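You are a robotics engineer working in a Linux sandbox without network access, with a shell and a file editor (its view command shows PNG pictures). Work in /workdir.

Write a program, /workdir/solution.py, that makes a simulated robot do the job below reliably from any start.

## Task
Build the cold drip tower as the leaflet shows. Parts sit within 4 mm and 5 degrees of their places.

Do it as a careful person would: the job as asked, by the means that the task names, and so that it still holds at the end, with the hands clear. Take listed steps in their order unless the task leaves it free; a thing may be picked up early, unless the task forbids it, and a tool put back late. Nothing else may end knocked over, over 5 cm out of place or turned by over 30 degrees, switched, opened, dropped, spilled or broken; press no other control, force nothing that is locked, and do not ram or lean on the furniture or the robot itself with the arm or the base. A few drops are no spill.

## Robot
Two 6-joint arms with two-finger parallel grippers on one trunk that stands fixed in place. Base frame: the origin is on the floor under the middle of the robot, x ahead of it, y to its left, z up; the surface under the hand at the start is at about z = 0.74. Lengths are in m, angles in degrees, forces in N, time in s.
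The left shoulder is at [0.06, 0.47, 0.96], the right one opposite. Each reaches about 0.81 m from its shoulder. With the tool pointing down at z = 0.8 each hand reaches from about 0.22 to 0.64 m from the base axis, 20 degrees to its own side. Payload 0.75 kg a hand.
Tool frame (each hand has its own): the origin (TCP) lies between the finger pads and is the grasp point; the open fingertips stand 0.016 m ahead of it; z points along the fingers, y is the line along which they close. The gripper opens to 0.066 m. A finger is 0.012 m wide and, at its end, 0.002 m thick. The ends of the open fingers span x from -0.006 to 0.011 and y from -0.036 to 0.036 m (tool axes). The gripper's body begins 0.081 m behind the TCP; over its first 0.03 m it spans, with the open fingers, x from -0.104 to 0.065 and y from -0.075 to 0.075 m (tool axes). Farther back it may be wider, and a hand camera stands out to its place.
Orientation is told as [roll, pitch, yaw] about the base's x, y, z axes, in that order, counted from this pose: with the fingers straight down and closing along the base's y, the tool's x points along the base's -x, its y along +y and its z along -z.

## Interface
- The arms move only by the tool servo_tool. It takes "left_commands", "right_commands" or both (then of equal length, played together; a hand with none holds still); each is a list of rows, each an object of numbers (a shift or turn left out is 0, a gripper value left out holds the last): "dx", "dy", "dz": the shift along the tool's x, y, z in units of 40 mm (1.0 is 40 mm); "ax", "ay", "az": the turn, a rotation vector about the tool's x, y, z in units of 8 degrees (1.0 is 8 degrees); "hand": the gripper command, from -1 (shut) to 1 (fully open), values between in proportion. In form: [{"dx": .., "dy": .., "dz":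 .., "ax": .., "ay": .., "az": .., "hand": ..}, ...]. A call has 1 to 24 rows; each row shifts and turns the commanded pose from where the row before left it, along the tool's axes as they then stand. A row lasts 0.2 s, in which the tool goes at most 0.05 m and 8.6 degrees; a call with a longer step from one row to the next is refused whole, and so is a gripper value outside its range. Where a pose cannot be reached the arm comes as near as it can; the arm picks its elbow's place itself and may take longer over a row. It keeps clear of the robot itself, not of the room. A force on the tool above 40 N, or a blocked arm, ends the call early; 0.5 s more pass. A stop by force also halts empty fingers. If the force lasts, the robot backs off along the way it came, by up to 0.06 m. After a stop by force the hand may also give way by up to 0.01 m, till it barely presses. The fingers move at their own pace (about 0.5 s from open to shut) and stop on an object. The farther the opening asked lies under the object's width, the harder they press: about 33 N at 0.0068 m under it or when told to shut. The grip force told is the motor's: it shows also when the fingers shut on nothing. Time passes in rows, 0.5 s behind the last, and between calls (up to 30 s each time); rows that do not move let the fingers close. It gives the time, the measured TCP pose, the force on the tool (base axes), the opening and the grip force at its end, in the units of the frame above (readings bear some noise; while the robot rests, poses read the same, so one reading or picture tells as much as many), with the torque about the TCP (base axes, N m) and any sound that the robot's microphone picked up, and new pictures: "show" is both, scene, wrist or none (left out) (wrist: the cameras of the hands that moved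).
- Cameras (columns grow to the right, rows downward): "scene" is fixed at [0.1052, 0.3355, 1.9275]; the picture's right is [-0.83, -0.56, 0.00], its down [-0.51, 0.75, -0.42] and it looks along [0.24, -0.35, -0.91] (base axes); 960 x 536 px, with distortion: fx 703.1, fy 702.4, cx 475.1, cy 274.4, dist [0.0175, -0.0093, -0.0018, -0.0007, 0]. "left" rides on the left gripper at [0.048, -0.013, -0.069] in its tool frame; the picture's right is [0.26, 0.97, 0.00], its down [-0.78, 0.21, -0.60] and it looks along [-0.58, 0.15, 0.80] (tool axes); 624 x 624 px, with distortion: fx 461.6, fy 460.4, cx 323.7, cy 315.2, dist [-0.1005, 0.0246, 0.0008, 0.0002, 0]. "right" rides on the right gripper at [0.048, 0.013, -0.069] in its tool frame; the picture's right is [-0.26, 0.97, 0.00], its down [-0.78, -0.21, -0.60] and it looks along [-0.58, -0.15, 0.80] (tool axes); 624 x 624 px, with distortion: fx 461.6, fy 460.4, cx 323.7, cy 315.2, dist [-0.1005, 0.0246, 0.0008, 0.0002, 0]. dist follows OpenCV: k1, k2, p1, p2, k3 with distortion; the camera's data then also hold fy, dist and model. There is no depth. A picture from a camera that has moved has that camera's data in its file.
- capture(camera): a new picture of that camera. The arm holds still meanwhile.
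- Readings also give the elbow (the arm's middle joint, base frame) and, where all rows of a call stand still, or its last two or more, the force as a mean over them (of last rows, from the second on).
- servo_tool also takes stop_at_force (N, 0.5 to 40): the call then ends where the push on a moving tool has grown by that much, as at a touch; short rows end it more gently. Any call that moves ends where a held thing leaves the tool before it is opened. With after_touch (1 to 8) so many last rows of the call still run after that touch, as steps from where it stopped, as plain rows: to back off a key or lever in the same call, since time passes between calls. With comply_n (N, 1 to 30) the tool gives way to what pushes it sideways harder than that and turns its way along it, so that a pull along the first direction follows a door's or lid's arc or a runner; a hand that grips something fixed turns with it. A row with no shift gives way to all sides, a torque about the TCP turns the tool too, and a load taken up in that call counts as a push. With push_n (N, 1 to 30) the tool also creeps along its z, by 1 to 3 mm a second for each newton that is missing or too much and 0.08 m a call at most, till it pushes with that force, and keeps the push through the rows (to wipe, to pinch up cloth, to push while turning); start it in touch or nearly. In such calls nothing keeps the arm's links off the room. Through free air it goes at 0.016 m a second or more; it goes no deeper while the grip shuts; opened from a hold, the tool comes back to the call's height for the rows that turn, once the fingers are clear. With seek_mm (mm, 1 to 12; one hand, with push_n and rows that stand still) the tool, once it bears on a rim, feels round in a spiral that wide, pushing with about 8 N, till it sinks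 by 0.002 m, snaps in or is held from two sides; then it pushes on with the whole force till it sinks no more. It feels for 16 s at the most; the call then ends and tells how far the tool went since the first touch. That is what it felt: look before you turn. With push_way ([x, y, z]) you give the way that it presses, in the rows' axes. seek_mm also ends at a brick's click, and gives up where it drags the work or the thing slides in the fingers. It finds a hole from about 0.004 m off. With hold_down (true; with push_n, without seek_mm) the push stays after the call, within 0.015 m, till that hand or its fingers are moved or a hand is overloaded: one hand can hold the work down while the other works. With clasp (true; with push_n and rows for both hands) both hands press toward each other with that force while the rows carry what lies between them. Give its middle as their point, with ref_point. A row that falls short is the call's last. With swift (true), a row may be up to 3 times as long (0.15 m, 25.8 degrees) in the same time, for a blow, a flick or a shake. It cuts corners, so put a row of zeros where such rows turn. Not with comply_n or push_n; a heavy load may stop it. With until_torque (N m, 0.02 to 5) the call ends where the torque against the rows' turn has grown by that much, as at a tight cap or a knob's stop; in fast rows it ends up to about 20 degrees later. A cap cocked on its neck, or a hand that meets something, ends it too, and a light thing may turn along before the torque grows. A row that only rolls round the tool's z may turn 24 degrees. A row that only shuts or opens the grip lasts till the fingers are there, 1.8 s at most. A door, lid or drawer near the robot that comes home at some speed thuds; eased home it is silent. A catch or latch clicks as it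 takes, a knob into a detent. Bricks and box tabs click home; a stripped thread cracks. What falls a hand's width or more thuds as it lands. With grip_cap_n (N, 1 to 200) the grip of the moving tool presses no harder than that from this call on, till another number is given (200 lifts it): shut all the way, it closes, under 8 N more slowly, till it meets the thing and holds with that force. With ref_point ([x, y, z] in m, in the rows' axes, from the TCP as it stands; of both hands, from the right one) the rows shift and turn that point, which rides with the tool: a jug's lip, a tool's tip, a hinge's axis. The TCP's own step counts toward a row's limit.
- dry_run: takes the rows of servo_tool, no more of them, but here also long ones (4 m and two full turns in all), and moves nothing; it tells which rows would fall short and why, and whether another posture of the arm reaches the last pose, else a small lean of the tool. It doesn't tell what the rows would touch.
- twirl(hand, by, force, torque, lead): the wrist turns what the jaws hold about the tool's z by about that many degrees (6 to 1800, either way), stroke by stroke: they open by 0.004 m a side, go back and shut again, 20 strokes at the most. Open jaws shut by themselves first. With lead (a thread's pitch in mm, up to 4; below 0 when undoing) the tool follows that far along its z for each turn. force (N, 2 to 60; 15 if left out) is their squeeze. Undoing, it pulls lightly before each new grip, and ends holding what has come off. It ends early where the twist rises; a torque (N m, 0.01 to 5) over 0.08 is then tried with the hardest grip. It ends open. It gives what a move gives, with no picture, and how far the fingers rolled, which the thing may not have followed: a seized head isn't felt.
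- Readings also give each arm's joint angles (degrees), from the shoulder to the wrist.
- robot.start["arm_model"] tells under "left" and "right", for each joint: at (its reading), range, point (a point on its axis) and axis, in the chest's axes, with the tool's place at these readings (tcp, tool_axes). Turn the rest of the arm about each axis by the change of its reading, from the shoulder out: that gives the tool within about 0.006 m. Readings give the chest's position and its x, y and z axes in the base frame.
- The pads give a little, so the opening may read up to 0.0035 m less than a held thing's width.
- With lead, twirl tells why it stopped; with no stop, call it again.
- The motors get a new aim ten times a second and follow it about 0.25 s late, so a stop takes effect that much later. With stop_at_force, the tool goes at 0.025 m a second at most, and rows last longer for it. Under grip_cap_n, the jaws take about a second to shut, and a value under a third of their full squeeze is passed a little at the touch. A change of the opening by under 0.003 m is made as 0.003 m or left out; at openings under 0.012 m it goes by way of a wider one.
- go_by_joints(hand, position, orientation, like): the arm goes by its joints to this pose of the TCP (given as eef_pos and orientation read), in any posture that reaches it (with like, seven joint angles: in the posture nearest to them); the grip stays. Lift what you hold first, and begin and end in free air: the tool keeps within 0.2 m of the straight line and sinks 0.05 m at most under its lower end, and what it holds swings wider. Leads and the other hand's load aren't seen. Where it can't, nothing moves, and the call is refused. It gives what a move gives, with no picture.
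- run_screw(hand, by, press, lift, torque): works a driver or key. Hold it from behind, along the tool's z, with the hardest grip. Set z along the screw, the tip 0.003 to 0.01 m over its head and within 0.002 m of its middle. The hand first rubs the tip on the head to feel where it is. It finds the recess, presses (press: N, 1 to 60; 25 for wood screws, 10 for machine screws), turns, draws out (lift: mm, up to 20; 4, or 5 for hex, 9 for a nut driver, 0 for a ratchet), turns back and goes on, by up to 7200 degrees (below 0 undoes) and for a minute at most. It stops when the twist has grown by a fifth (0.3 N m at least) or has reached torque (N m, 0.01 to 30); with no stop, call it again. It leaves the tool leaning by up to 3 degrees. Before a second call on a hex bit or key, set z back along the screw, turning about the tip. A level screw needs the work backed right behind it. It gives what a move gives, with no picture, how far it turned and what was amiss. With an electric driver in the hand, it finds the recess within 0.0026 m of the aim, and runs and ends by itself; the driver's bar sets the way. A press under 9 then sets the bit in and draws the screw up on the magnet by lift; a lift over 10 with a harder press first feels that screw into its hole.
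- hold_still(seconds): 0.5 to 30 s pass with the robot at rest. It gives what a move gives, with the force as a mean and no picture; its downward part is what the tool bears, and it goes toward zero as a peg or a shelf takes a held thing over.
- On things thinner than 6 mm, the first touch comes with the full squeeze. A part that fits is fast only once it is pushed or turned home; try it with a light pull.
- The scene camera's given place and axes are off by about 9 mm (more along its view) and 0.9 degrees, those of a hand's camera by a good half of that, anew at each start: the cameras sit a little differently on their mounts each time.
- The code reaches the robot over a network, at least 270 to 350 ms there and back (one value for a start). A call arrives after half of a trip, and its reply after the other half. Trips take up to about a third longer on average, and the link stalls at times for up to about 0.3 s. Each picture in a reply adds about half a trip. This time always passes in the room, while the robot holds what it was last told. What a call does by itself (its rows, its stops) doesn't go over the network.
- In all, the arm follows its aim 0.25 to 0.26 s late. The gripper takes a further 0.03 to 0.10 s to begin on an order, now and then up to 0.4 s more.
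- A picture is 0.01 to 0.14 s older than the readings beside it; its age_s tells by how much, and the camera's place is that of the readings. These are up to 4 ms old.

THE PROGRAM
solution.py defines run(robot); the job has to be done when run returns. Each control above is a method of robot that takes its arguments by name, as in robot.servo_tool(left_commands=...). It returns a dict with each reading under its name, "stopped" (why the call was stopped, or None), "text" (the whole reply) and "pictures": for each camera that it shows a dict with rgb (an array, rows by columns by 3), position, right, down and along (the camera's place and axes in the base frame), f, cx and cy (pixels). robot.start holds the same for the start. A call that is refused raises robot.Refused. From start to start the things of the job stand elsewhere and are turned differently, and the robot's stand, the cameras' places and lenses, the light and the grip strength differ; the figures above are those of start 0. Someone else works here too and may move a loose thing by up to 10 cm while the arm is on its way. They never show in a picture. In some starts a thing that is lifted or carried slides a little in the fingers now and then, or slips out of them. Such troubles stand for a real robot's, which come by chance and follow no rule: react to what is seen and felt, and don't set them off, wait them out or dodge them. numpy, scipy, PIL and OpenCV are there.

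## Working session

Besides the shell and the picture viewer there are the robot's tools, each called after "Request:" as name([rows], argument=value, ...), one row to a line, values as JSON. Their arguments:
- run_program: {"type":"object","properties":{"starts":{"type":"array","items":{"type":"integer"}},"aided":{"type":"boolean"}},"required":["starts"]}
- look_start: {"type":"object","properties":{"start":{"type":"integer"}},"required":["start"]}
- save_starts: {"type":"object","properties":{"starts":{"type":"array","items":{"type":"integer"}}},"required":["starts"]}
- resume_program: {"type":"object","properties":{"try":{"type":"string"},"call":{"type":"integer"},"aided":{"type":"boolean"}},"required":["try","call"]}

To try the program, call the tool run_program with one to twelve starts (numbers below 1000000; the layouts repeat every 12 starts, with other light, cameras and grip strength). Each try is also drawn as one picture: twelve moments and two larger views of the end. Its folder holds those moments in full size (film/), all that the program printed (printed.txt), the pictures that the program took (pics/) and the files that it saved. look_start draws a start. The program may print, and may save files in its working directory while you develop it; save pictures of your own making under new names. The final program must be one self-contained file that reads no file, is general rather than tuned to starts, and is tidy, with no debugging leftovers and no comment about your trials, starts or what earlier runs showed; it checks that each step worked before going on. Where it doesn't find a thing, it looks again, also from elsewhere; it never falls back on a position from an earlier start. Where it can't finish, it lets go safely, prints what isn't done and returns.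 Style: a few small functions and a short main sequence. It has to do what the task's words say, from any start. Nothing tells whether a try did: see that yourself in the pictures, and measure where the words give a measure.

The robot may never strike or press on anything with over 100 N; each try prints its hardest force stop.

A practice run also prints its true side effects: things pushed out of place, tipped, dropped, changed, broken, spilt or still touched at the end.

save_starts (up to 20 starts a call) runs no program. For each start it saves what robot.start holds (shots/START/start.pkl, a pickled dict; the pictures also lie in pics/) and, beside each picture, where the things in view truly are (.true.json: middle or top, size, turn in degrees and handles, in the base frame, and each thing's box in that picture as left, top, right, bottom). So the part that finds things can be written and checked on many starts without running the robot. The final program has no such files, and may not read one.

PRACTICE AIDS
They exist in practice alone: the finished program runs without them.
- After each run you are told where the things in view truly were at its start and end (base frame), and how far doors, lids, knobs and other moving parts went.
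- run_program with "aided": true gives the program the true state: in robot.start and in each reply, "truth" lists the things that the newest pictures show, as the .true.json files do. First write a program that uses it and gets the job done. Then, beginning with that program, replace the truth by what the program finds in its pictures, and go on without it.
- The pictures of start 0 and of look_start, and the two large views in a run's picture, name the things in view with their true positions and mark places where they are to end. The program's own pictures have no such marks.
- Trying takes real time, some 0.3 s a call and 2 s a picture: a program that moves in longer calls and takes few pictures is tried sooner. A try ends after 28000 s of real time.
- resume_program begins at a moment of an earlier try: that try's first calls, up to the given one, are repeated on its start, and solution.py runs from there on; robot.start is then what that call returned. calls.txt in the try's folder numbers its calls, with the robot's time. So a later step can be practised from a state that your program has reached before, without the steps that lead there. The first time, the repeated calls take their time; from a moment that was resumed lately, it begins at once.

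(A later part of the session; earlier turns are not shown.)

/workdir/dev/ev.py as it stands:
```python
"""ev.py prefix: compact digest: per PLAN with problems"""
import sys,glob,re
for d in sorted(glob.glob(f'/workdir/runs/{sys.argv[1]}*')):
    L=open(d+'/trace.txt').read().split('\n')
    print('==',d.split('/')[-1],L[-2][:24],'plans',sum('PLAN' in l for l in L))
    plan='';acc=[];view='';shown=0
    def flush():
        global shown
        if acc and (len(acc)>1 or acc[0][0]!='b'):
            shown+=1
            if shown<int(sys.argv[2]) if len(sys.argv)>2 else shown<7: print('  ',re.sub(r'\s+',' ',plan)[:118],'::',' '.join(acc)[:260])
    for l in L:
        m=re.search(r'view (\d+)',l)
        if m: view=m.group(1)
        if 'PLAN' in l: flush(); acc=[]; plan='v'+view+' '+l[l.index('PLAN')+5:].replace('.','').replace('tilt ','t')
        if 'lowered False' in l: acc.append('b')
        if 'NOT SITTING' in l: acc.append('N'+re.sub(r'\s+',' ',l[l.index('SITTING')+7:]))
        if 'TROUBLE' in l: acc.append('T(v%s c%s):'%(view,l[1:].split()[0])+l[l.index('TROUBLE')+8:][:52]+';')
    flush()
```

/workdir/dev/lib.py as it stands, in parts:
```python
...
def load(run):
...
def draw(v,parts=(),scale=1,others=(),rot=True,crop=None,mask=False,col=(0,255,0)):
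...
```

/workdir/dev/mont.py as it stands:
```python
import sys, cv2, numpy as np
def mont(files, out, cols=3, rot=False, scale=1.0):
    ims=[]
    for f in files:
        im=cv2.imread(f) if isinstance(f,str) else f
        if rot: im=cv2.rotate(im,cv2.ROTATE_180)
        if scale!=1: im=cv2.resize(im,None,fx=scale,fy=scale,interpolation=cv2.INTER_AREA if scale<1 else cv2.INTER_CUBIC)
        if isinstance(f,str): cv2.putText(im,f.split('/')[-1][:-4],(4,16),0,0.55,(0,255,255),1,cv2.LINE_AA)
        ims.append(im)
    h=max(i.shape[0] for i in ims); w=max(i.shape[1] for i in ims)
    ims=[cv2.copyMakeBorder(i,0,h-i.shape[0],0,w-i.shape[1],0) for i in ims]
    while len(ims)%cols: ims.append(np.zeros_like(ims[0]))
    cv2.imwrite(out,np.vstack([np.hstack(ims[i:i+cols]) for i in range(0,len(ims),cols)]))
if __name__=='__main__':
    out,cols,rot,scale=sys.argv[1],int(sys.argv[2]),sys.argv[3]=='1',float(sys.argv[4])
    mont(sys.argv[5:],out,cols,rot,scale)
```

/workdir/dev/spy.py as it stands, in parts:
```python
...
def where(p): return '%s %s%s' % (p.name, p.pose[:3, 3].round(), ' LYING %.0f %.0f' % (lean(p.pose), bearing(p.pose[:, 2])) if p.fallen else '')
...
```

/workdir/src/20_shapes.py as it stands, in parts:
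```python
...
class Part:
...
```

Request:
run_program(starts=[52,53,54,55,56,57,58,59,60,61,62,63])

```text
start 52: the program ran to its end; ended at 835 s after 378 calls; force stops 0; side effects: none; picture: runs/021_start52/film.png
truly, at the start (base frame, m): tower base middle [0.524, -0.029, 0.758], turned -85.0 degrees; walnut pillar middle [0.564, 0.349, 0.815], turned 95.0 degrees; walnut pillar middle [0.569, 0.293, 0.815], turned 95.0 degrees; walnut pillar middle [0.573, 0.238, 0.815], turned 95.0 degrees; walnut pillar middle [0.62, 0.354, 0.815], turned 95.0 degrees; walnut pillar middle [0.625, 0.298, 0.815], turned 95.0 degrees; walnut pillar middle [0.629, 0.242, 0.815], turned 95.0 degrees; walnut shelf middle [0.362, 0.154, 0.746], turned -93.0 degrees; walnut shelf middle [0.427, 0.329, 0.746], turned 18.0 degrees; glass carafe middle [0.403, -0.183, 0.782], turned -94.0 degrees; grounds chamber middle [0.308, -0.2, 0.778], turned 169.0 degrees; white filter middle [0.529, -0.373, 0.774], turned 70.0 degrees; water flask middle [0.533, -0.203, 0.785], turned -166.0 degrees; flask lid middle [0.646, -0.328, 0.755], turned -140.0 degrees
truly, at the end (base frame, m): tower base middle [0.524, -0.029, 0.758], turned -85.0 degrees; walnut pillar middle [0.564, 0.349, 0.815], turned 95.0 degrees; walnut pillar middle [0.569, 0.293, 0.815], turned 95.0 degrees; walnut pillar middle [0.573, 0.238, 0.815], turned 95.0 degrees; walnut pillar middle [0.62, 0.354, 0.815], turned 95.0 degrees; walnut pillar middle [0.625, 0.298, 0.815], turned 95.0 degrees; walnut pillar middle [0.629, 0.242, 0.815], turned 95.0 degrees; walnut shelf middle [0.362, 0.154, 0.746], turned -93.0 degrees; walnut shelf middle [0.427, 0.329, 0.746], turned 18.0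 degrees; glass carafe middle [0.502, -0.342, 0.778], turned 86.0 degrees; grounds chamber middle [0.308, -0.2, 0.778], turned 169.0 degrees; white filter middle [0.529, -0.373, 0.774], turned 70.0 degrees; water flask middle [0.533, -0.203, 0.785], turned -163.0 degrees; flask lid middle [0.646, -0.328, 0.755], turned -140.0 degrees; roast sign middle [0.545, -0.615, 0.813], turned 0.0 degrees; black-labelled bean jar middle [0.465, -0.695, 0.775], turned -90.0 degrees
Setback: the carafe is not to be seen in the hand.
Setback: the carafe is not to be seen in the hand.
Setback: the carafe does not go into its place.
Setback: the carafe does not go into its place.
Setback: the carafe does not go into its place.
Setback: the carafe has slipped in the right hand.
Setback: the carafe is out of reach.
Not built in: carafe, pillar, pillar, pillar, shelf, chamber, filter, pillar, pillar, pillar, shelf, flask, lid

start 53: the program ran to its end; ended at 1238 s after 646 calls; force stops 0; side effects: none; picture: runs/021_start53/film.png
truly, at the start (base frame, m): tower base middle [0.488, -0.114, 0.758], turned -91.0 degrees; walnut pillar middle [0.496, 0.218, 0.815], turned 95.0 degrees; walnut pillar middle [0.5, 0.162, 0.815], turned 95.0 degrees; walnut pillar middle [0.505, 0.106, 0.815], turned 95.0 degrees; walnut pillar middle [0.551, 0.223, 0.815], turned 95.0 degrees; walnut pillar middle [0.556, 0.167, 0.815], turned 95.0 degrees; walnut pillar middle [0.561, 0.111, 0.815], turned 95.0 degrees; walnut shelf middle [0.356, 0.065, 0.746], turned -90.0 degrees; walnut shelf middle [0.359, 0.241, 0.746], turned -167.0 degrees; glass carafe middle [0.323, -0.294, 0.782], turned 83.0 degrees; grounds chamber middle [0.358, -0.425, 0.778], turned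 75.0 degrees; white filter middle [0.617, -0.396, 0.774], turned 136.0 degrees; water flask middle [0.445, -0.274, 0.785], turned 19.0 degrees; flask lid middle [0.504, -0.388, 0.755], turned -120.0 degrees; peg board middle [0.528, 0.164, 0.751], turned -85.0 degrees; tower leaflet middle [0.71, -0.057, 0.873], turned -86.0 degrees
truly, at the end (base frame, m): tower base middle [0.488, -0.114, 0.758], turned -91.0 degrees; walnut pillar middle [0.455, -0.169, 0.825], turned 64.0 degrees; walnut pillar middle [0.457, -0.058, 0.825], turned 79.0 degrees; walnut pillar middle [0.552, -0.115, 0.825], turned 53.0 degrees; walnut pillar middle [0.552, -0.114, 0.937], turned 55.0 degrees; walnut pillar middle [0.456, -0.058, 0.937], turned 55.0 degrees; walnut pillar middle [0.456, -0.169, 0.937], turned 47.0 degrees; walnut shelf middle [0.505, -0.114, 0.868], turned -91.0 degrees; walnut shelf middle [0.479, -0.128, 0.98], turned 150.0 degrees; glass carafe middle [0.489, -0.114, 0.804], turned 96.0 degrees; grounds chamber middle [0.489, -0.114, 0.9], turned 103.0 degrees; white filter middle [0.489, -0.115, 0.914], turned 179.0 degrees; water flask middle [0.487, -0.114, 1.019], turned 32.0 degrees; flask lid middle [0.487, -0.114, 1.071], turned -46.0 degrees; roast sign middle [0.495, -0.715, 0.813], turned 0.0 degrees; sign holder middle [0.495, -0.715, 0.751], turned 0.0 degrees
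truly, parts that move: door lever turns from 0 (shut) to 40 (open) degrees: -0 at the start, -0 to -0 on the way, -0 at the end
Setback: the pillar has slipped in the left hand.
The tower is built.

start 54: the program ran to its end; ended at 793 s after 399 calls; force stops 0; side effects: none; picture: runs/021_start54/film.png
truly, at the start (base frame, m): tower base middle [0.421, -0.074, 0.758], turned -98.0 degrees; walnut pillar middle [0.503, 0.286, 0.815], turned 96.0 degrees; walnut pillar middle [0.509, 0.23, 0.815], turned 96.0 degrees; walnut pillar middle [0.515, 0.175, 0.815], turned 96.0 degrees; walnut pillar middle [0.559, 0.292, 0.815], turned 96.0 degrees; walnut pillar middle [0.565, 0.237, 0.815], turned 96.0 degrees; walnut pillar middle [0.571, 0.181, 0.815], turned 96.0 degrees; walnut shelf middle [0.389, 0.109, 0.746], turned -91.0 degrees; walnut shelf middle [0.35, 0.288, 0.746], turned 32.0 degrees; glass carafe middle [0.405, -0.425, 0.782], turned -1.0 degrees; grounds chamber middle [0.381, -0.305, 0.778], turned -172.0 degrees; white filter middle [0.498, -0.369, 0.774], turned -37.0 degrees; water flask middle [0.511, -0.238, 0.785], turned -16.0 degrees; flask lid middle [0.643, -0.344, 0.755], turned -116.0 degrees; door lever middle [0.764, 0.661, 1.021], turned to -0.0 degrees (shut 0.0, open 40.0); tower leaflet middle [0.729, -0.075, 0.873], turned -90.0 degrees
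truly, at the end (base frame, m): tower base middle [0.421, -0.074, 0.758], turned -98.0 degrees; walnut pillar middle [0.382, -0.125, 0.825], turned 75.0 degrees; walnut pillar middle [0.397, -0.015, 0.825], turned 75.0 degrees; walnut pillar middle [0.485, -0.083, 0.937], turned -1.0 degrees; walnut pillar middle [0.485, -0.083, 0.825], turned 90.0 degrees; walnut pillar middle [0.398, -0.015, 0.937], turned 75.0 degrees; walnut pillar middle [0.382, -0.125, 0.937], turned 30.0 degrees; walnut shelf middle [0.438, -0.077, 0.868], turned -98.0 degrees; walnut shelf middle [0.437, -0.077, 0.98], turned -98.0 degrees; glass carafe middle [0.422, -0.075, 0.804], turned 37.0 degrees; grounds chamber middle [0.422, -0.075, 0.9], turned -149.0 degrees; white filter middle [0.421, -0.075, 0.914], turned 2.0 degrees; water flask middle [0.42, -0.075, 1.019], turned 7.0 degrees; flask lid middle [0.42, -0.075, 1.071], turned -79.0 degrees; roast sign middle [0.495, -0.665, 0.813], turned 0.0 degrees; black-labelled bean jar middle [0.415, -0.745, 0.775], turned -90.0 degrees
truly, parts that move: door lever turns from 0 (shut) to 40 (open) degrees: -0 at the start, -0 to -0 on the way, -0 at the end; light switch rocker turns from -7 (shut) to 7 (open) degrees: 7 at the start, 7 to 7 on the way, 7 at the end
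The tower is built.

start 55: the program ran to its end; ended at 1040 s after 534 calls; force stops 0; side effects: none; picture: runs/021_start55/film.png
truly, at the start (base frame, m): tower base middle [0.464, 0.02, 0.758], turned -108.0 degrees; walnut pillar middle [0.493, 0.337, 0.815], turned 105.0 degrees; walnut pillar middle [0.507, 0.283, 0.815], turned 105.0 degrees; walnut pillar middle [0.521, 0.229, 0.815], turned 105.0 degrees; walnut pillar middle [0.547, 0.351, 0.815], turned 105.0 degrees; walnut pillar middle [0.561, 0.297, 0.815], turned 105.0 degrees; walnut pillar middle [0.575, 0.243, 0.815], turned 105.0 degrees; walnut shelf middle [0.356, 0.215, 0.746], turned -90.0 degrees; walnut shelf middle [0.325, 0.366, 0.746], turned 178.0 degrees; glass carafe middle [0.303, -0.017, 0.782], turned -2.0 degrees; grounds chamber middle [0.284, -0.156, 0.778], turned 71.0 degrees; white filter middle [0.41, -0.169, 0.774], turned -30.0 degrees; water flask middle [0.481, -0.29, 0.785], turned -5.0 degrees; flask lid middle [0.611, -0.258, 0.755], turned -116.0 degrees; peg board middle [0.534, 0.29, 0.751], turned -75.0 degrees; tower leaflet middle [0.718, 0.06, 0.873], turned -90.0 degrees
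truly, at the end (base frame, m): tower base middle [0.464, 0.02, 0.758], turned -108.0 degrees; walnut pillar middle [0.525, 0.0, 0.825], turned 102.0 degrees; walnut pillar middle [0.417, -0.023, 0.825], turned 85.0 degrees; walnut pillar middle [0.451, 0.082, 0.825], turned 86.0 degrees; walnut pillar middle [0.417, -0.023, 0.937], turned 77.0 degrees; walnut pillar middle [0.451, 0.082, 0.937], turned 72.0 degrees; walnut pillar middle [0.525, 0.0, 0.937], turned 27.0 degrees; walnut shelf middle [0.479, 0.015, 0.868], turned -108.0 degrees; walnut shelf middle [0.461, 0.035, 0.98], turned 12.0 degrees; glass carafe middle [0.464, 0.019, 0.804], turned 10.0 degrees; grounds chamber middle [0.464, 0.02, 0.9], turned 34.0 degrees; white filter middle [0.465, 0.019, 0.914], turned 16.0 degrees; water flask middle [0.464, 0.019, 1.019], turned 112.0 degrees; flask lid middle [0.463, 0.019, 1.071], turned -46.0 degrees; roast sign middle [0.495, -0.565, 0.813], turned 0.0 degrees; black-labelled bean jar middle [0.415, -0.645, 0.775], turned -90.0 degrees
Setback: the filter is not where it was.
Setback: the pillar has not come up with the hand.
Setback: the pillar has slipped in the left hand.
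The tower is built.

start 56: the program ran to its end; ended at 863 s after 436 calls; force stops 0; side effects: none; picture: runs/021_start56/film.png
truly, at the start (base frame, m): tower base middle [0.499, 0.026, 0.758], turned -104.0 degrees; walnut pillar middle [0.498, 0.405, 0.815], turned 73.0 degrees; walnut pillar middle [0.482, 0.351, 0.815], turned 73.0 degrees; walnut pillar middle [0.466, 0.298, 0.815], turned 73.0 degrees; walnut pillar middle [0.552, 0.389, 0.815], turned 73.0 degrees; walnut pillar middle [0.536, 0.335, 0.815], turned 73.0 degrees; walnut pillar middle [0.52, 0.282, 0.815], turned 73.0 degrees; walnut shelf middle [0.343, 0.231, 0.746], turned -85.0 degrees; walnut shelf middle [0.326, 0.404, 0.746], turned 9.0 degrees; glass carafe middle [0.396, -0.279, 0.782], turned 20.0 degrees; grounds chamber middle [0.3, -0.313, 0.778], turned 84.0 degrees; white filter middle [0.371, -0.123, 0.774], turned 22.0 degrees; water flask middle [0.312, -0.014, 0.785], turned 108.0 degrees; flask lid middle [0.573, -0.26, 0.755], turned 75.0 degrees; peg board middle [0.509, 0.343, 0.751], turned -107.0 degrees; tower leaflet middle [0.717, 0.022, 0.873], turned -90.0 degrees
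truly, at the end (base frame, m): tower base middle [0.499, 0.026, 0.758], turned -104.0 degrees; walnut pillar middle [0.561, 0.011, 0.825], turned 120.0 degrees; walnut pillar middle [0.454, -0.02, 0.825], turned 76.0 degrees; walnut pillar middle [0.481, 0.088, 0.825], turned 59.0 degrees; walnut pillar middle [0.561, 0.011, 0.937], turned 76.0 degrees; walnut pillar middle [0.481, 0.087, 0.937], turned 44.0 degrees; walnut pillar middle [0.455, -0.02, 0.937], turned 32.0 degrees; walnut shelf middle [0.488, 0.015, 0.868], turned 136.0 degrees; walnut shelf middle [0.495, 0.042, 0.98], turned 16.0 degrees; glass carafe middle [0.5, 0.026, 0.804], turned 82.0 degrees; grounds chamber middle [0.499, 0.026, 0.9], turned -4.0 degrees; white filter middle [0.499, 0.026, 0.914], turned -64.0 degrees; water flask middle [0.5, 0.027, 1.019], turned 155.0 degrees; flask lid middle [0.501, 0.027, 1.072], turned 152.0 degrees; roast sign middle [0.495, -0.565, 0.813], turned 0.0 degrees; black-labelled bean jar middle [0.415, -0.645, 0.775], turned -90.0 degrees
truly, parts that move: light switch rocker turns from -7 (shut) to 7 (open) degrees: 7 at the start, 7 to 7 on the way, 7 at the end
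The tower is built.

start 57: the program ran to its end; ended at 833 s after 431 calls; force stops 0; side effects: none; picture: runs/021_start57/film.png
truly, at the start (base frame, m): tower base middle [0.5, -0.008, 0.758], turned -94.0 degrees; walnut pillar middle [0.574, 0.306, 0.815], turned 91.0 degrees; walnut pillar middle [0.575, 0.25, 0.815], turned 91.0 degrees; walnut pillar middle [0.577, 0.194, 0.815], turned 91.0 degrees; walnut pillar middle [0.63, 0.307, 0.815], turned 91.0 degrees; walnut pillar middle [0.631, 0.251, 0.815], turned 91.0 degrees; walnut pillar middle [0.633, 0.195, 0.815], turned 91.0 degrees; walnut shelf middle [0.368, 0.176, 0.746], turned -99.0 degrees; walnut shelf middle [0.422, 0.369, 0.746], turned 31.0 degrees; glass carafe middle [0.323, -0.142, 0.782], turned -11.0 degrees; grounds chamber middle [0.312, -0.039, 0.778], turned 5.0 degrees; white filter middle [0.654, -0.279, 0.774], turned 33.0 degrees; water flask middle [0.461, -0.186, 0.785], turned 46.0 degrees; flask lid middle [0.419, -0.345, 0.755], turned 16.0 degrees; peg board middle [0.603, 0.251, 0.751], turned -89.0 degrees
truly, at the end (base frame, m): tower base middle [0.5, -0.008, 0.758], turned -94.0 degrees; walnut pillar middle [0.564, -0.013, 0.825], turned 85.0 degrees; walnut pillar middle [0.465, -0.062, 0.825], turned 73.0 degrees; walnut pillar middle [0.472, 0.049, 0.825], turned 74.0 degrees; walnut pillar middle [0.466, -0.062, 0.937], turned 86.0 degrees; walnut pillar middle [0.473, 0.049, 0.937], turned 57.0 degrees; walnut pillar middle [0.564, -0.013, 0.937], turned 27.0 degrees; walnut shelf middle [0.517, -0.01, 0.868], turned -94.0 degrees; walnut shelf middle [0.517, -0.01, 0.98], turned -94.0 degrees; glass carafe middle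 [0.501, -0.008, 0.804], turned -14.0 degrees; grounds chamber middle [0.501, -0.008, 0.9], turned 30.0 degrees; white filter middle [0.501, -0.01, 0.914], turned 59.0 degrees; water flask middle [0.501, -0.008, 1.019], turned 117.0 degrees; flask lid middle [0.501, -0.008, 1.072], turned 117.0 degrees; roast sign middle [0.545, -0.615, 0.813], turned 0.0 degrees; black-labelled bean jar middle [0.465, -0.695, 0.775], turned -90.0 degrees
The tower is built.

start 58: the program ran to its end; ended at 959 s after 461 calls; force stops 0; side effects: none; picture: runs/021_start58/film.png
truly, at the start (base frame, m): tower base middle [0.473, 0.031, 0.758], turned -96.0 degrees; walnut pillar middle [0.493, 0.399, 0.815], turned 90.0 degrees; walnut pillar middle [0.494, 0.343, 0.815], turned 90.0 degrees; walnut pillar middle [0.494, 0.287, 0.815], turned 90.0 degrees; walnut pillar middle [0.549, 0.4, 0.815], turned 90.0 degrees; walnut pillar middle [0.55, 0.344, 0.815], turned 90.0 degrees; walnut pillar middle [0.55, 0.288, 0.815], turned 90.0 degrees; walnut shelf middle [0.373, 0.223, 0.746], turned -85.0 degrees; walnut shelf middle [0.337, 0.398, 0.746], turned -162.0 degrees; glass carafe middle [0.303, -0.18, 0.782], turned 91.0 degrees; grounds chamber middle [0.409, -0.289, 0.778], turned 155.0 degrees; white filter middle [0.315, -0.3, 0.774], turned -174.0 degrees; water flask middle [0.437, -0.165, 0.785], turned 5.0 degrees; flask lid middle [0.299, -0.01, 0.755], turned 124.0 degrees; peg board middle [0.522, 0.344, 0.751], turned -90.0 degrees; tower leaflet middle [0.709, 0.06, 0.873], turned -93.0 degrees
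truly, at the end (base frame, m): tower base middle [0.473, 0.031, 0.758], turned -96.0 degrees; walnut pillar middle [0.436, -0.021, 0.825], turned 70.0 degrees; walnut pillar middle [0.435, -0.021, 0.937], turned 54.0 degrees; walnut pillar middle [0.537, 0.024, 0.825], turned 39.0 degrees; walnut pillar middle [0.537, 0.024, 0.937], turned 85.0 degrees; walnut pillar middle [0.447, 0.09, 0.937], turned 54.0 degrees; walnut pillar middle [0.447, 0.09, 0.825], turned 83.0 degrees; walnut shelf middle [0.489, 0.029, 0.868], turned -96.0 degrees; walnut shelf middle [0.49, 0.03, 0.98], turned -96.0 degrees; glass carafe middle [0.473, 0.032, 0.804], turned 55.0 degrees; grounds chamber middle [0.473, 0.03, 0.9], turned 119.0 degrees; white filter middle [0.474, 0.031, 0.914], turned 121.0 degrees; water flask middle [0.474, 0.031, 1.019], turned -77.0 degrees; flask lid middle [0.474, 0.032, 1.072], turned 178.0 degrees; roast sign middle [0.495, -0.565, 0.813], turned 0.0 degrees; black-labelled bean jar middle [0.415, -0.645, 0.775], turned -90.0 degrees
truly, parts that move: light switch rocker turns from -7 (shut) to 7 (open) degrees: 7 at the start, 7 to 7 on the way, 7 at the end
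Setback: the shelf is not where it was.
The tower is built.

start 59: the program ran to its end; ended at 1036 s after 526 calls; force stops 0; side effects: none; picture: runs/021_start59/film.png
truly, at the start (base frame, m): tower base middle [0.449, -0.112, 0.758], turned -92.0 degrees; walnut pillar middle [0.498, 0.192, 0.815], turned 93.0 degrees; walnut pillar middle [0.501, 0.136, 0.815], turned 93.0 degrees; walnut pillar middle [0.503, 0.08, 0.815], turned 93.0 degrees; walnut pillar middle [0.554, 0.195, 0.815], turned 93.0 degrees; walnut pillar middle [0.557, 0.139, 0.815], turned 93.0 degrees; walnut pillar middle [0.559, 0.083, 0.815], turned 93.0 degrees; walnut shelf middle [0.354, 0.072, 0.746], turned -90.0 degrees; walnut shelf middle [0.362, 0.256, 0.746], turned -121.0 degrees; glass carafe middle [0.3, -0.286, 0.782], turned -150.0 degrees; grounds chamber middle [0.286, -0.388, 0.778], turned 82.0 degrees; white filter middle [0.467, -0.475, 0.774], turned 106.0 degrees; water flask middle [0.522, -0.317, 0.785], turned -64.0 degrees; flask lid middle [0.711, -0.426, 0.755], turned 132.0 degrees; door lever middle [0.764, 0.612, 1.021], turned to -0.0 degrees (shut 0.0, open 40.0)
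truly, at the end (base frame, m): tower base middle [0.449, -0.112, 0.758], turned -92.0 degrees; walnut pillar middle [0.419, -0.055, 0.825], turned 62.0 degrees; walnut pillar middle [0.415, -0.166, 0.825], turned 46.0 degrees; walnut pillar middle [0.513, -0.114, 0.825], turned 155.0 degrees; walnut pillar middle [0.513, -0.114, 0.937], turned 60.0 degrees; walnut pillar middle [0.419, -0.055, 0.937], turned 62.0 degrees; walnut pillar middle [0.416, -0.166, 0.937], turned 61.0 degrees; walnut shelf middle [0.465, -0.112, 0.868], turned -92.0 degrees; walnut shelf middle [0.466, -0.112, 0.98], turned -92.0 degrees; glass carafe middle [0.45, -0.112, 0.804], turned -137.0 degrees; grounds chamber middle [0.448, -0.112, 0.9], turned 110.0 degrees; white filter middle [0.449, -0.112, 0.914], turned 149.0 degrees; water flask middle [0.45, -0.111, 1.019], turned -34.0 degrees; flask lid middle [0.451, -0.111, 1.071], turned 177.0 degrees; roast sign middle [0.495, -0.715, 0.813], turned 0.0 degrees; sign holder middle [0.495, -0.715, 0.751], turned 0.0 degrees
truly, parts that move: door lever turns from 0 (shut) to 40 (open) degrees: -0 at the start, -0 to -0 on the way, -0 at the end
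The tower is built.

start 60: the program ran to its end; ended at 1017 s after 495 calls; force stops 0; side effects: none; picture: runs/021_start60/film.png
truly, at the start (base frame, m): tower base middle [0.539, -0.124, 0.758], turned -87.0 degrees; walnut pillar middle [0.529, 0.209, 0.815], turned 90.0 degrees; walnut pillar middle [0.529, 0.153, 0.815], turned 90.0 degrees; walnut pillar middle [0.529, 0.097, 0.815], turned 90.0 degrees; walnut pillar middle [0.585, 0.209, 0.815], turned 90.0 degrees; walnut pillar middle [0.585, 0.153, 0.815], turned 90.0 degrees; walnut pillar middle [0.585, 0.097, 0.815], turned 90.0 degrees; walnut shelf middle [0.423, 0.058, 0.746], turned -90.0 degrees; walnut shelf middle [0.417, 0.22, 0.746], turned -96.0 degrees; glass carafe middle [0.359, -0.215, 0.782], turned 69.0 degrees; grounds chamber middle [0.678, -0.412, 0.778], turned -134.0 degrees; white filter middle [0.456, -0.286, 0.774], turned -9.0 degrees; water flask middle [0.575, -0.275, 0.785], turned 90.0 degrees; flask lid middle [0.505, -0.438, 0.755], turned -12.0 degrees; tower leaflet middle [0.741, -0.08, 0.873], turned -90.0 degrees
truly, at the end (base frame, m): tower base middle [0.539, -0.124, 0.758], turned -87.0 degrees; walnut pillar middle [0.51, -0.181, 0.825], turned 34.0 degrees; walnut pillar middle [0.603, -0.12, 0.825], turned 49.0 degrees; walnut pillar middle [0.503, -0.071, 0.825], turned 98.0 degrees; walnut pillar middle [0.586, 0.208, 0.815], turned 90.0 degrees; walnut pillar middle [0.586, 0.152, 0.815], turned 90.0 degrees; walnut pillar middle [0.586, 0.096, 0.815], turned 90.0 degrees; walnut shelf middle [0.554, -0.123, 0.868], turned -87.0 degrees; walnut shelf middle [0.417, 0.22, 0.746], turned -96.0 degrees; glass carafe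 middle [0.539, -0.124, 0.804], turned 58.0 degrees; grounds chamber middle [0.704, -0.485, 0.769], turned -164.0 degrees; white filter middle [0.456, -0.286, 0.774], turned -9.0 degrees; water flask middle [0.575, -0.275, 0.785], turned 90.0 degrees; flask lid middle [0.505, -0.438, 0.755], turned -12.0 degrees; roast sign middle [0.545, -0.715, 0.813], turned 0.0 degrees; sign holder middle [0.545, -0.715, 0.751], turned 0.0 degrees
truly, parts that move: door lever turns from 0 (shut) to 40 (open) degrees: -0 at the start, -0 to -0 on the way, -0 at the end
Setback: the pillar has slipped in the left hand.
Setback: the chamber has slipped in the right hand.
Setback: the chamber is out of reach.
Setback: the chamber is out of reach.
Setback: the chamber is out of reach.
Setback: the chamber is out of reach.
Setback: the chamber is out of reach.
Setback: the chamber is out of reach.
Not built in: chamber, filter, pillar, pillar, pillar, shelf, flask, lid

start 61: the program ran to its end; ended at 1045 s after 535 calls; force stops 0; side effects: none; picture: runs/021_start61/film.png
truly, at the start (base frame, m): tower base middle [0.405, -0.064, 0.758], turned -94.0 degrees; walnut pillar middle [0.391, 0.287, 0.815], turned 86.0 degrees; walnut pillar middle [0.387, 0.231, 0.815], turned 86.0 degrees; walnut pillar middle [0.383, 0.175, 0.815], turned 86.0 degrees; walnut pillar middle [0.447, 0.282, 0.815], turned 86.0 degrees; walnut pillar middle [0.443, 0.227, 0.815], turned 86.0 degrees; walnut pillar middle [0.438, 0.171, 0.815], turned 86.0 degrees; walnut shelf middle [0.27, 0.119, 0.746], turned -91.0 degrees; walnut shelf middle [0.248, 0.294, 0.746], turned -30.0 degrees; glass carafe middle [0.225, -0.265, 0.782], turned -79.0 degrees; grounds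 chamber middle [0.21, -0.038, 0.778], turned 33.0 degrees; white filter middle [0.339, -0.369, 0.774], turned 124.0 degrees; water flask middle [0.431, -0.244, 0.785], turned 28.0 degrees; flask lid middle [0.518, -0.402, 0.755], turned -158.0 degrees; roast sign middle [0.395, -0.665, 0.813], turned 0.0 degrees; peg board middle [0.415, 0.229, 0.751], turned -94.0 degrees
truly, at the end (base frame, m): tower base middle [0.405, -0.064, 0.758], turned -94.0 degrees; walnut pillar middle [0.369, -0.117, 0.825], turned 83.0 degrees; walnut pillar middle [0.377, -0.007, 0.825], turned 82.0 degrees; walnut pillar middle [0.377, -0.007, 0.937], turned -10.0 degrees; walnut pillar middle [0.469, -0.068, 0.825], turned 97.0 degrees; walnut pillar middle [0.369, -0.117, 0.937], turned 125.0 degrees; walnut pillar middle [0.469, -0.069, 0.937], turned 142.0 degrees; walnut shelf middle [0.398, -0.05, 0.868], turned 26.0 degrees; walnut shelf middle [0.399, -0.05, 0.98], turned 26.0 degrees; glass carafe middle [0.406, -0.064, 0.804], turned -21.0 degrees; grounds chamber middle [0.405, -0.065, 0.9], turned -92.0 degrees; white filter middle [0.406, -0.066, 0.914], turned 164.0 degrees; water flask middle [0.406, -0.065, 1.019], turned 53.0 degrees; flask lid middle [0.406, -0.064, 1.071], turned -87.0 degrees; roast sign middle [0.395, -0.665, 0.813], turned 0.0 degrees; sign holder middle [0.395, -0.665, 0.751], turned 0.0 degrees
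truly, parts that move: door lever turns from 0 (shut) to 40 (open) degrees: -0 at the start, -0 to -0 on the way, -0 at the end; light switch rocker turns from -7 (shut) to 7 (open) degrees: 7 at the start, 7 to 7 on the way, 7 at the end
Setback: the pillar does not go into its place.
The tower is built.

start 62: the program ran to its end; ended at 1066 s after 531 calls; force stops 0; side effects: none; picture: runs/021_start62/film.png
truly, at the start (base frame, m): tower base middle [0.47, -0.183, 0.758], turned -72.0 degrees; walnut pillar middle [0.517, 0.155, 0.815], turned 88.0 degrees; walnut pillar middle [0.516, 0.099, 0.815], turned 88.0 degrees; walnut pillar middle [0.514, 0.043, 0.815], turned 88.0 degrees; walnut pillar middle [0.573, 0.154, 0.815], turned 88.0 degrees; walnut pillar middle [0.572, 0.098, 0.815], turned 88.0 degrees; walnut pillar middle [0.57, 0.042, 0.815], turned 88.0 degrees; walnut shelf middle [0.388, 0.023, 0.746], turned -81.0 degrees; walnut shelf middle [0.363, 0.204, 0.746], turned -72.0 degrees; glass carafe middle [0.296, -0.221, 0.782], turned 101.0 degrees; grounds chamber middle [0.315, -0.126, 0.778], turned 98.0 degrees; white filter middle [0.445, -0.524, 0.774], turned -59.0 degrees; water flask middle [0.383, -0.368, 0.785], turned -175.0 degrees; flask lid middle [0.511, -0.409, 0.755], turned -83.0 degrees; door lever middle [0.764, 0.561, 1.021], turned to -0.0 degrees (shut 0.0, open 40.0); tower leaflet middle [0.715, -0.206, 0.873], turned -90.0 degrees
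truly, at the end (base frame, m): tower base middle [0.47, -0.183, 0.758], turned -72.0 degrees; walnut pillar middle [0.457, -0.245, 0.825], turned 32.0 degrees; walnut pillar middle [0.531, -0.163, 0.825], turned 47.0 degrees; walnut pillar middle [0.423, -0.14, 0.825], turned 47.0 degrees; walnut pillar middle [0.423, -0.14, 0.937], turned 92.0 degrees; walnut pillar middle [0.457, -0.246, 0.937], turned 33.0 degrees; walnut pillar middle [0.531, -0.163, 0.937], turned 46.0 degrees; walnut shelf middle [0.485, -0.178, 0.868], turned -72.0 degrees; walnut shelf middle [0.486, -0.178, 0.98], turned -72.0 degrees; glass carafe middle [0.47, -0.182, 0.804], turned 90.0 degrees; grounds chamber middle [0.47, -0.183, 0.9], turned 72.0 degrees; white filter middle [0.471, -0.183, 0.914], turned -11.0 degrees; water flask middle [0.472, -0.183, 1.019], turned -157.0 degrees; flask lid middle [0.472, -0.183, 1.071], turned -38.0 degrees; roast sign middle [0.495, -0.765, 0.813], turned 0.0 degrees; door lever middle [0.764, 0.561, 1.021], turned to -0.0 degrees (shut 0.0, open 40.0)
truly, parts that move: door lever turns from 0 (shut) to 40 (open) degrees: -0 at the start, -0 to -0 on the way, -0 at the end
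The tower is built.

start 63: the program ran to its end; ended at 963 s after 483 calls; force stops 0; side effects: none; picture: runs/021_start63/film.png
truly, at the start (base frame, m): tower base middle [0.484, 0.028, 0.758], turned -72.0 degrees; walnut pillar middle [0.528, 0.307, 0.815], turned 87.0 degrees; walnut pillar middle [0.525, 0.251, 0.815], turned 87.0 degrees; walnut pillar middle [0.522, 0.195, 0.815], turned 87.0 degrees; walnut pillar middle [0.584, 0.304, 0.815], turned 87.0 degrees; walnut pillar middle [0.581, 0.249, 0.815], turned 87.0 degrees; walnut pillar middle [0.578, 0.193, 0.815], turned 87.0 degrees; walnut shelf middle [0.347, 0.235, 0.746], turned -103.0 degrees; walnut shelf middle [0.335, 0.422, 0.746], turned -70.0 degrees; glass carafe middle [0.319, -0.096, 0.782], turned 3.0 degrees; grounds chamber middle [0.304, -0.286, 0.778], turned -31.0 degrees; white filter middle [0.3, 0.048, 0.774], turned -41.0 degrees; water flask middle [0.565, -0.305, 0.785], turned -178.0 degrees; flask lid middle [0.464, -0.246, 0.755], turned -54.0 degrees; door lever middle [0.764, 0.761, 1.021], turned to -0.0 degrees (shut 0.0, open 40.0)
truly, at the end (base frame, m): tower base middle [0.484, 0.028, 0.758], turned -72.0 degrees; walnut pillar middle [0.545, 0.048, 0.825], turned 89.0 degrees; walnut pillar middle [0.437, 0.071, 0.825], turned 89.0 degrees; walnut pillar middle [0.545, 0.048, 0.937], turned 74.0 degrees; walnut pillar middle [0.47, -0.035, 0.825], turned 59.0 degrees; walnut pillar middle [0.471, -0.035, 0.937], turned 74.0 degrees; walnut pillar middle [0.437, 0.071, 0.937], turned 75.0 degrees; walnut shelf middle [0.481, 0.012, 0.868], turned 167.0 degrees; walnut shelf middle [0.48, 0.013, 0.98], turned 168.0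 degrees; glass carafe middle [0.484, 0.029, 0.804], turned 19.0 degrees; grounds chamber middle [0.484, 0.028, 0.9], turned -119.0 degrees; white filter middle [0.486, 0.028, 0.914], turned 6.0 degrees; water flask middle [0.483, 0.029, 1.019], turned -71.0 degrees; flask lid middle [0.483, 0.029, 1.072], turned 53.0 degrees; roast sign middle [0.495, -0.565, 0.813], turned 0.0 degrees; black-labelled bean jar middle [0.415, -0.645, 0.775], turned -90.0 degrees
truly, parts that move: door lever turns from 0 (shut) to 40 (open) degrees: -0 at the start, -0 to -0 on the way, -0 at the end
Setback: the pillar does not sit right.
The tower is built.
```

```bash
cd /workdir; python3 dev/ev.py 021 8 | cut -c1-330; grep -v "close look" runs/021_start52/trace.txt | sed -n 5,60p | cut -c1-150
```

```text
== 021_start52 [378 1243s c242s] END plans 3
   v right t20 carafe [ 403 -181 740] hd 45 -> carafe [524 -24 762] hd 51 final :: T(v27 c86):the carafe is not to be seen in the hand; b
   v32 right t20 carafe [ 416 -296 740] hd -0 -> carafe [524 -24 762] hd 51 final :: T(v49 c148):the carafe is not to be seen in the hand; b b b b b b T(v56 c196):the carafe does not go into its place; b b b b b b T(v63 c233):the carafe does not go into its place; b b b b b b T(v70 c265):the carafe does not go into its place;
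   v74 right t30 carafe [ 408 -266 737] hd -15 -> carafe [524 -24 762] hd 51 final :: T(v91 c327):the carafe has slipped in the right hand; T(v91 c376):the carafe is out of reach;
== 021_start53 [646 1442s c193s] END plans 18
   v53 left t30 pillar [557 218 752] hd -30 -> pillar [460 -63 762] hd -46 final :: T(v56 c229):the pillar has slipped in the left hand;
   v102 left t38 pillar [561 162 752] hd -15 -> pillar [459 -63 874] hd -46 final :: b b b b b
== 021_start54 [399 1132s c158s] END plans 13
== 021_start55 [534 1320s c178s] END plans 15
   v57 right t30 filter [ 406 -169 740] hd 75 -> filter [460 20 880] hd 57 final :: T(v58 c232):the filter is not where it was;
   v83 left t20 pillar [543 351 752] hd -15 -> pillar [412 -24 874] hd -48 final :: T(v86 c339):the pillar has not come up with the hand; T(v88 c342):the pillar has slipped in the left hand;
== 021_start56 [436 1185s c170s] END plans 13
   v44 left t10 shelf [332 230 740] hd 65 -> shelf [505 27 862] hd -74 final :: N 6 [-1.7 -0.6 4.2 -0.2 0. -0.1]
== 021_start57 [431 1106s c148s] END plans 13
== 021_start58 [461 1233s c174s] END plans 14
   v79 left t10 shelf [332 416 740] hd 108 -> shelf [473 33 974] hd -66 final :: T(v81 c341):the shelf is not where it was;
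== 021_start59 [526 1303s c176s] END plans 17
== 021_start60 [495 1372s c246s] END plans 9
   v37 left t38 pillar [531 99 752] hd -60 -> pillar [507 -70 762] hd -56 final :: T(v39 c154):the pillar has slipped in the left hand;
   v60 left t10 pillar [530 210 752] hd -30 -> pillar [345 -47 740] hd -60 RELAY :: N 6 [ 3.4 -0.2 4.4 -0.1 -0.4 0.2]
   v80 right t20 chamber [ 682 -410 740] hd -0 -> chamber [ 542 -123 862] hd 34 final :: T(v83 c320):the chamber has slipped in the right hand; T(v83 c354):the chamber is out of reach; T(v83 c382):the chamber is out of reach; T(v83 c410):the chamber is out of reach; T(v83 c438):the chamber is out of reach; T(v83 c465):the chambe
== 021_start61 [535 1346s c179s] END plans 14
   v78 left t20 pillar [384 174 752] hd -45 -> pillar [377 -11 874] hd -64 final :: N 6 [ 6.7 1.9 2.3 0.9 -3.6 0.1] b b b b b T(v88 c383):the pillar does not go into its place;
== 021_start62 [531 1334s c183s] END plans 18
== 021_start63 [483 1267s c175s] END plans 13
   v81 left t10 pillar [590 188 752] hd -30 -> pillar [448 66 874] hd -43 final :: N 4 [ 4.2 1.5 -1. 0.5 0. 0. ] T(v87 c352):the pillar does not sit right;
   v108 right t46 flask [ 568 -313 740] hd -60 -> flask [494 23 974] hd 47 final :: b b
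[74 533s c82s] FOUND lying missing [] base [524. -24. 740.]; leaflet [675.  10. 740.]; pillar [624. 248. 752.]; carafe [ 403. -181.  740.]; pillar [56
[74 535s c83s] PLAN right tilt 20 carafe [ 403. -181.  740.] hd 45 -> carafe [524. -24. 762.] hd 51 final
[76 538s c84s]   view 24 measure_part carafe [ 0.1 -1.3 -0.1 -0.1  0.2  0. ] match 0.78 n 115
[78 541s c84s]   view 25 measure_part carafe [ 0.2  0.2 -0.  -0.1  0.3 -0. ] match 0.77 n 111
[80 544s c84s]     grip 51.0 force 32.4
[83 548s c85s]   view 26 measure_load carafe [ 5.9 -0.5 -3.5  0.2  0.  -0.1] match 0.27 n 78
[83 549s c85s]   view 26 measure_load carafe [ 6.  -1.  -3.2  0.1 -1.  -0. ] match 0.30 n 78
[83 549s c85s]   view 26 measure_load carafe [ 0.3 -0.1 -1.1  0.  -3.1 -0. ] match 0.21 n 95
[83 549s c85s]   view 26 measure_load carafe [-8.6  0.2 -4.8 -1.1 -3.9  0.4] match 0.13 n 109
[83 549s c85s]   view 26 measure_load carafe [-0.3  0.1 -0.1 -0.4  0.4  0.1] match 0.12 n 78
[83 549s c85s]   view 26 measure_load carafe [-5.1 -0.4 -1.4  0.3 -6.5 -0. ] match 0.18 n 113
[83 549s c85s]   view 26 measure_load carafe [ 0.2 -0.3  0.7  0.2  0.3 -0.2] match 0.26 n 72
[83 550s c85s]   view 26 measure_load carafe [-4.7 -0.4  0.9 -0.1 -2.7 -0. ] match 0.22 n 74
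[83 550s c86s]   view 26 measure_load carafe [-0.5 -0.  -0.3 -0.1 -1.2  0.1] match 0.14 n 69
[86 557s c86s]   view 27 measure_load carafe [ 6.4 -0.7 -3.1 -0.   0.  -0. ] match 0.28 n 75
[86 558s c87s]   view 27 measure_load carafe [ 6.3 -0.6 -4.2 -0.4  0.1  0.1] match 0.23 n 74
[86 558s c87s]   view 27 measure_load carafe [ 0.3 -0.1  0.6  0.1  1.1 -0. ] match 0.15 n 89
[86 558s c87s]   view 27 measure_load carafe [-2.9 -0.4 -8.6  0.8 -0.8 -0.3] match 0.11 n 94
[86 559s c87s]   view 27 measure_load carafe [ 0.5  0.2 -0.3 -0.2  1.   0.1] match 0.13 n 74
[86 559s c87s]   view 27 measure_load carafe [-5.  -0.  -4.6  0.1 -8.3 -0. ] match 0.14 n 111
[86 560s c87s]   view 27 measure_load carafe [ 6.9 -0.1 -2.5 -0.1 -4.6  0. ] match 0.28 n 71
[86 560s c87s]   view 27 measure_load carafe [ 0.4 -0.3 -0.6  0.3  0.7  0. ] match 0.13 n 82
[86 560s c87s]   view 27 measure_load carafe [ 0.3  0.2 -1.3 -0.2  0.1  0.2] match 0.20 n 67
[86 560s c87s] TROUBLE the carafe is not to be seen in the hand
[86 560s c87s] FREE HAND
[88 563s c87s]   view 28 measure_load carafe [ 6.5 -0.7 -2.9  0.1  0.  -0. ] match 0.24 n 76
[88 563s c88s]   view 28 measure_load carafe [ 6.7 -0.5 -3.2  0.2  1.4 -0.1] match 0.22 n 75
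[88 563s c88s]   view 28 measure_load carafe [ 0.5 -0.3  0.7  0.2  1.  -0.1] match 0.17 n 90
[88 563s c88s]   view 28 measure_load carafe [-2.8 -0.6 -8.7  0.8 -1.9 -0.3] match 0.14 n 95
[88 563s c88s]   view 28 measure_load carafe [ 0.1  0.  -0.8 -0.3  0.5  0.1] match 0.16 n 79
[88 564s c88s]   view 28 measure_load carafe [ 0.4 -0.1 -0.2 -0.2 -1.8  0. ] match 0.10 n 111
[88 564s c88s]   view 28 measure_load carafe [ 0.5 -0.2 -0.6  0.1 -0.7 -0.1] match 0.23 n 72
[88 564s c88s]   view 28 measure_load carafe [8.5 0.  7.9 0.1 6.8 0. ] match 0.17 n 77
[88 564s c88s]   view 28 measure_load carafe [-0.7 -0.2  0.3  0.1 -1.6 -0.1] match 0.22 n 70
[92 572s c89s]   view 29 measure_load carafe [ 6.3 -1.1 -1.7  0.  -0.  -0. ] match 0.35 n 79
[92 572s c89s]   view 29 measure_load carafe [ 6.9 -0.8 -2.   0.3 -1.1 -0.1] match 0.36 n 78
[92 572s c89s]   view 29 measure_load carafe [ 0.2 -0.3 -1.1 -0.1 -2.5  0. ] match 0.21 n 94
[92 572s c89s]   view 29 measure_load carafe [-0.9 -0.1 -1.3  0.1 -0.5 -0. ] match 0.10 n 96
[92 572s c89s]   view 29 measure_load carafe [-0.2  0.3  0.1 -0.4  0.3  0.2] match 0.07 n 78
[92 572s c89s]   view 29 measure_load carafe [ 2.3 -1.1 11.4 -0.4  9.3 -0. ] match 0.24 n 100
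[92 572s c89s]   view 29 measure_load carafe [ 1.3  0.2 -1.1 -0.  -0.8  0. ] match 0.26 n 71
[92 572s c89s]   view 29 measure_load carafe [ 0.7 -0.1 -1.3 -0.2  1.4 -0. ] match 0.19 n 83
[92 573s c89s]   view 29 measure_load carafe [-0.4 -0.1 -0.1  0.  -0.8 -0. ] match 0.13 n 69
[94 575s c89s]   lowered False [ 2.1  1.1  4.5  0.1 -0.5 -0. ] F [-1.1, 0.0, 10.7]
[96 579s c90s]   view 30 measure_load carafe [-0.5 -0.4 -0.5 -0.2 -0.   0. ] match 0.34 n 80
[96 579s c90s]   view 30 measure_load carafe [-0.4 -0.4 -0.4 -0.2 -0.2 -0. ] match 0.35 n 80
[96 579s c90s]   view 30 measure_load carafe [-7.5 -1.8 -8.5  0.4  2.7 -0.5] match 0.63 n 84
[96 580s c90s]   view 30 measure_load carafe [ 0.3 -0.   0.5 -0.1  0.6  0. ] match 0.14 n 79
[96 580s c90s]   view 30 measure_load carafe [-0.1 -0.1 -0.1  0.2  0.  -0.1] match 0.12 n 69
[96 580s c90s]   view 30 measure_load carafe [ 0.4  0.2 -0.3  0.1  0.7  0.1] match 0.17 n 83
[96 580s c90s]   view 30 measure_load carafe [-4.2 -0.8  8.4  0.5 -7.7 -0.7] match 0.35 n 82
[96 580s c90s]   view 30 measure_load carafe [0.9 0.1 7.  0.  6.5 0. ] match 0.19 n 77
[96 581s c90s]   view 30 measure_load carafe [-6.6  0.   6.8 -0.1 -8.7  0.1] match 0.20 n 74
[98 584s c90s]   lowered True [ 0.2  1.9  0.7  0.1 -0.1  0.3] F [2.5, 0.7, 3.8]
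[99 586s c91s]   view 31 measure_load carafe [ 2.5 -0.2 -0.9 -0.2 -0.   0.1] match 0.66 n 83
[99 586s c91s]   view 31 measure_load carafe [ 2.5 -0.3 -0.7 -0.4 -0.7  0.2] match 0.70 n 84
```

```bash
cd /workdir/dev; cat > s3.py <<'E'
"""s3.py run ids: draws the first hypothesis before (red) and the best one after (green) the fit"""
from lib import *
run=sys.argv[1]; ids=[int(a) for a in sys.argv[2].split(',')]
arms,V,calls=load(run); ims=[]
for i in ids:
    v=V[i]; ms=v.d['measures']
    if not ms: ims.append(draw(v)); continue
    same=[m for m in ms if m['who']==ms[0]['who']]; best=max(same,key=lambda m:m['result'][1])
    a=draw(v,[Part(n,p) for n,p in ms[0]['parts']],col=(0,0,255))
    b=draw(v,[Part(n,best['result'][0]@p) for n,p in best['parts']]+[Part(n,m['result'][0]@p) for m in ms if m not in same for n,p in m['parts']] if False else [Part(n,best['result'][0]@p) for n,p in best['parts']])
    plain=draw(v); ims.append(np.where((b!=plain).any(-1,keepdims=True),b,a))
mont(ims,'/workdir/v/a.png',min(3,len(ids)) if len(ids)!=4 else 2)
E
python3 s3.py 021_start52 25,26,27,29,30,31
```

```text
(no output)
```

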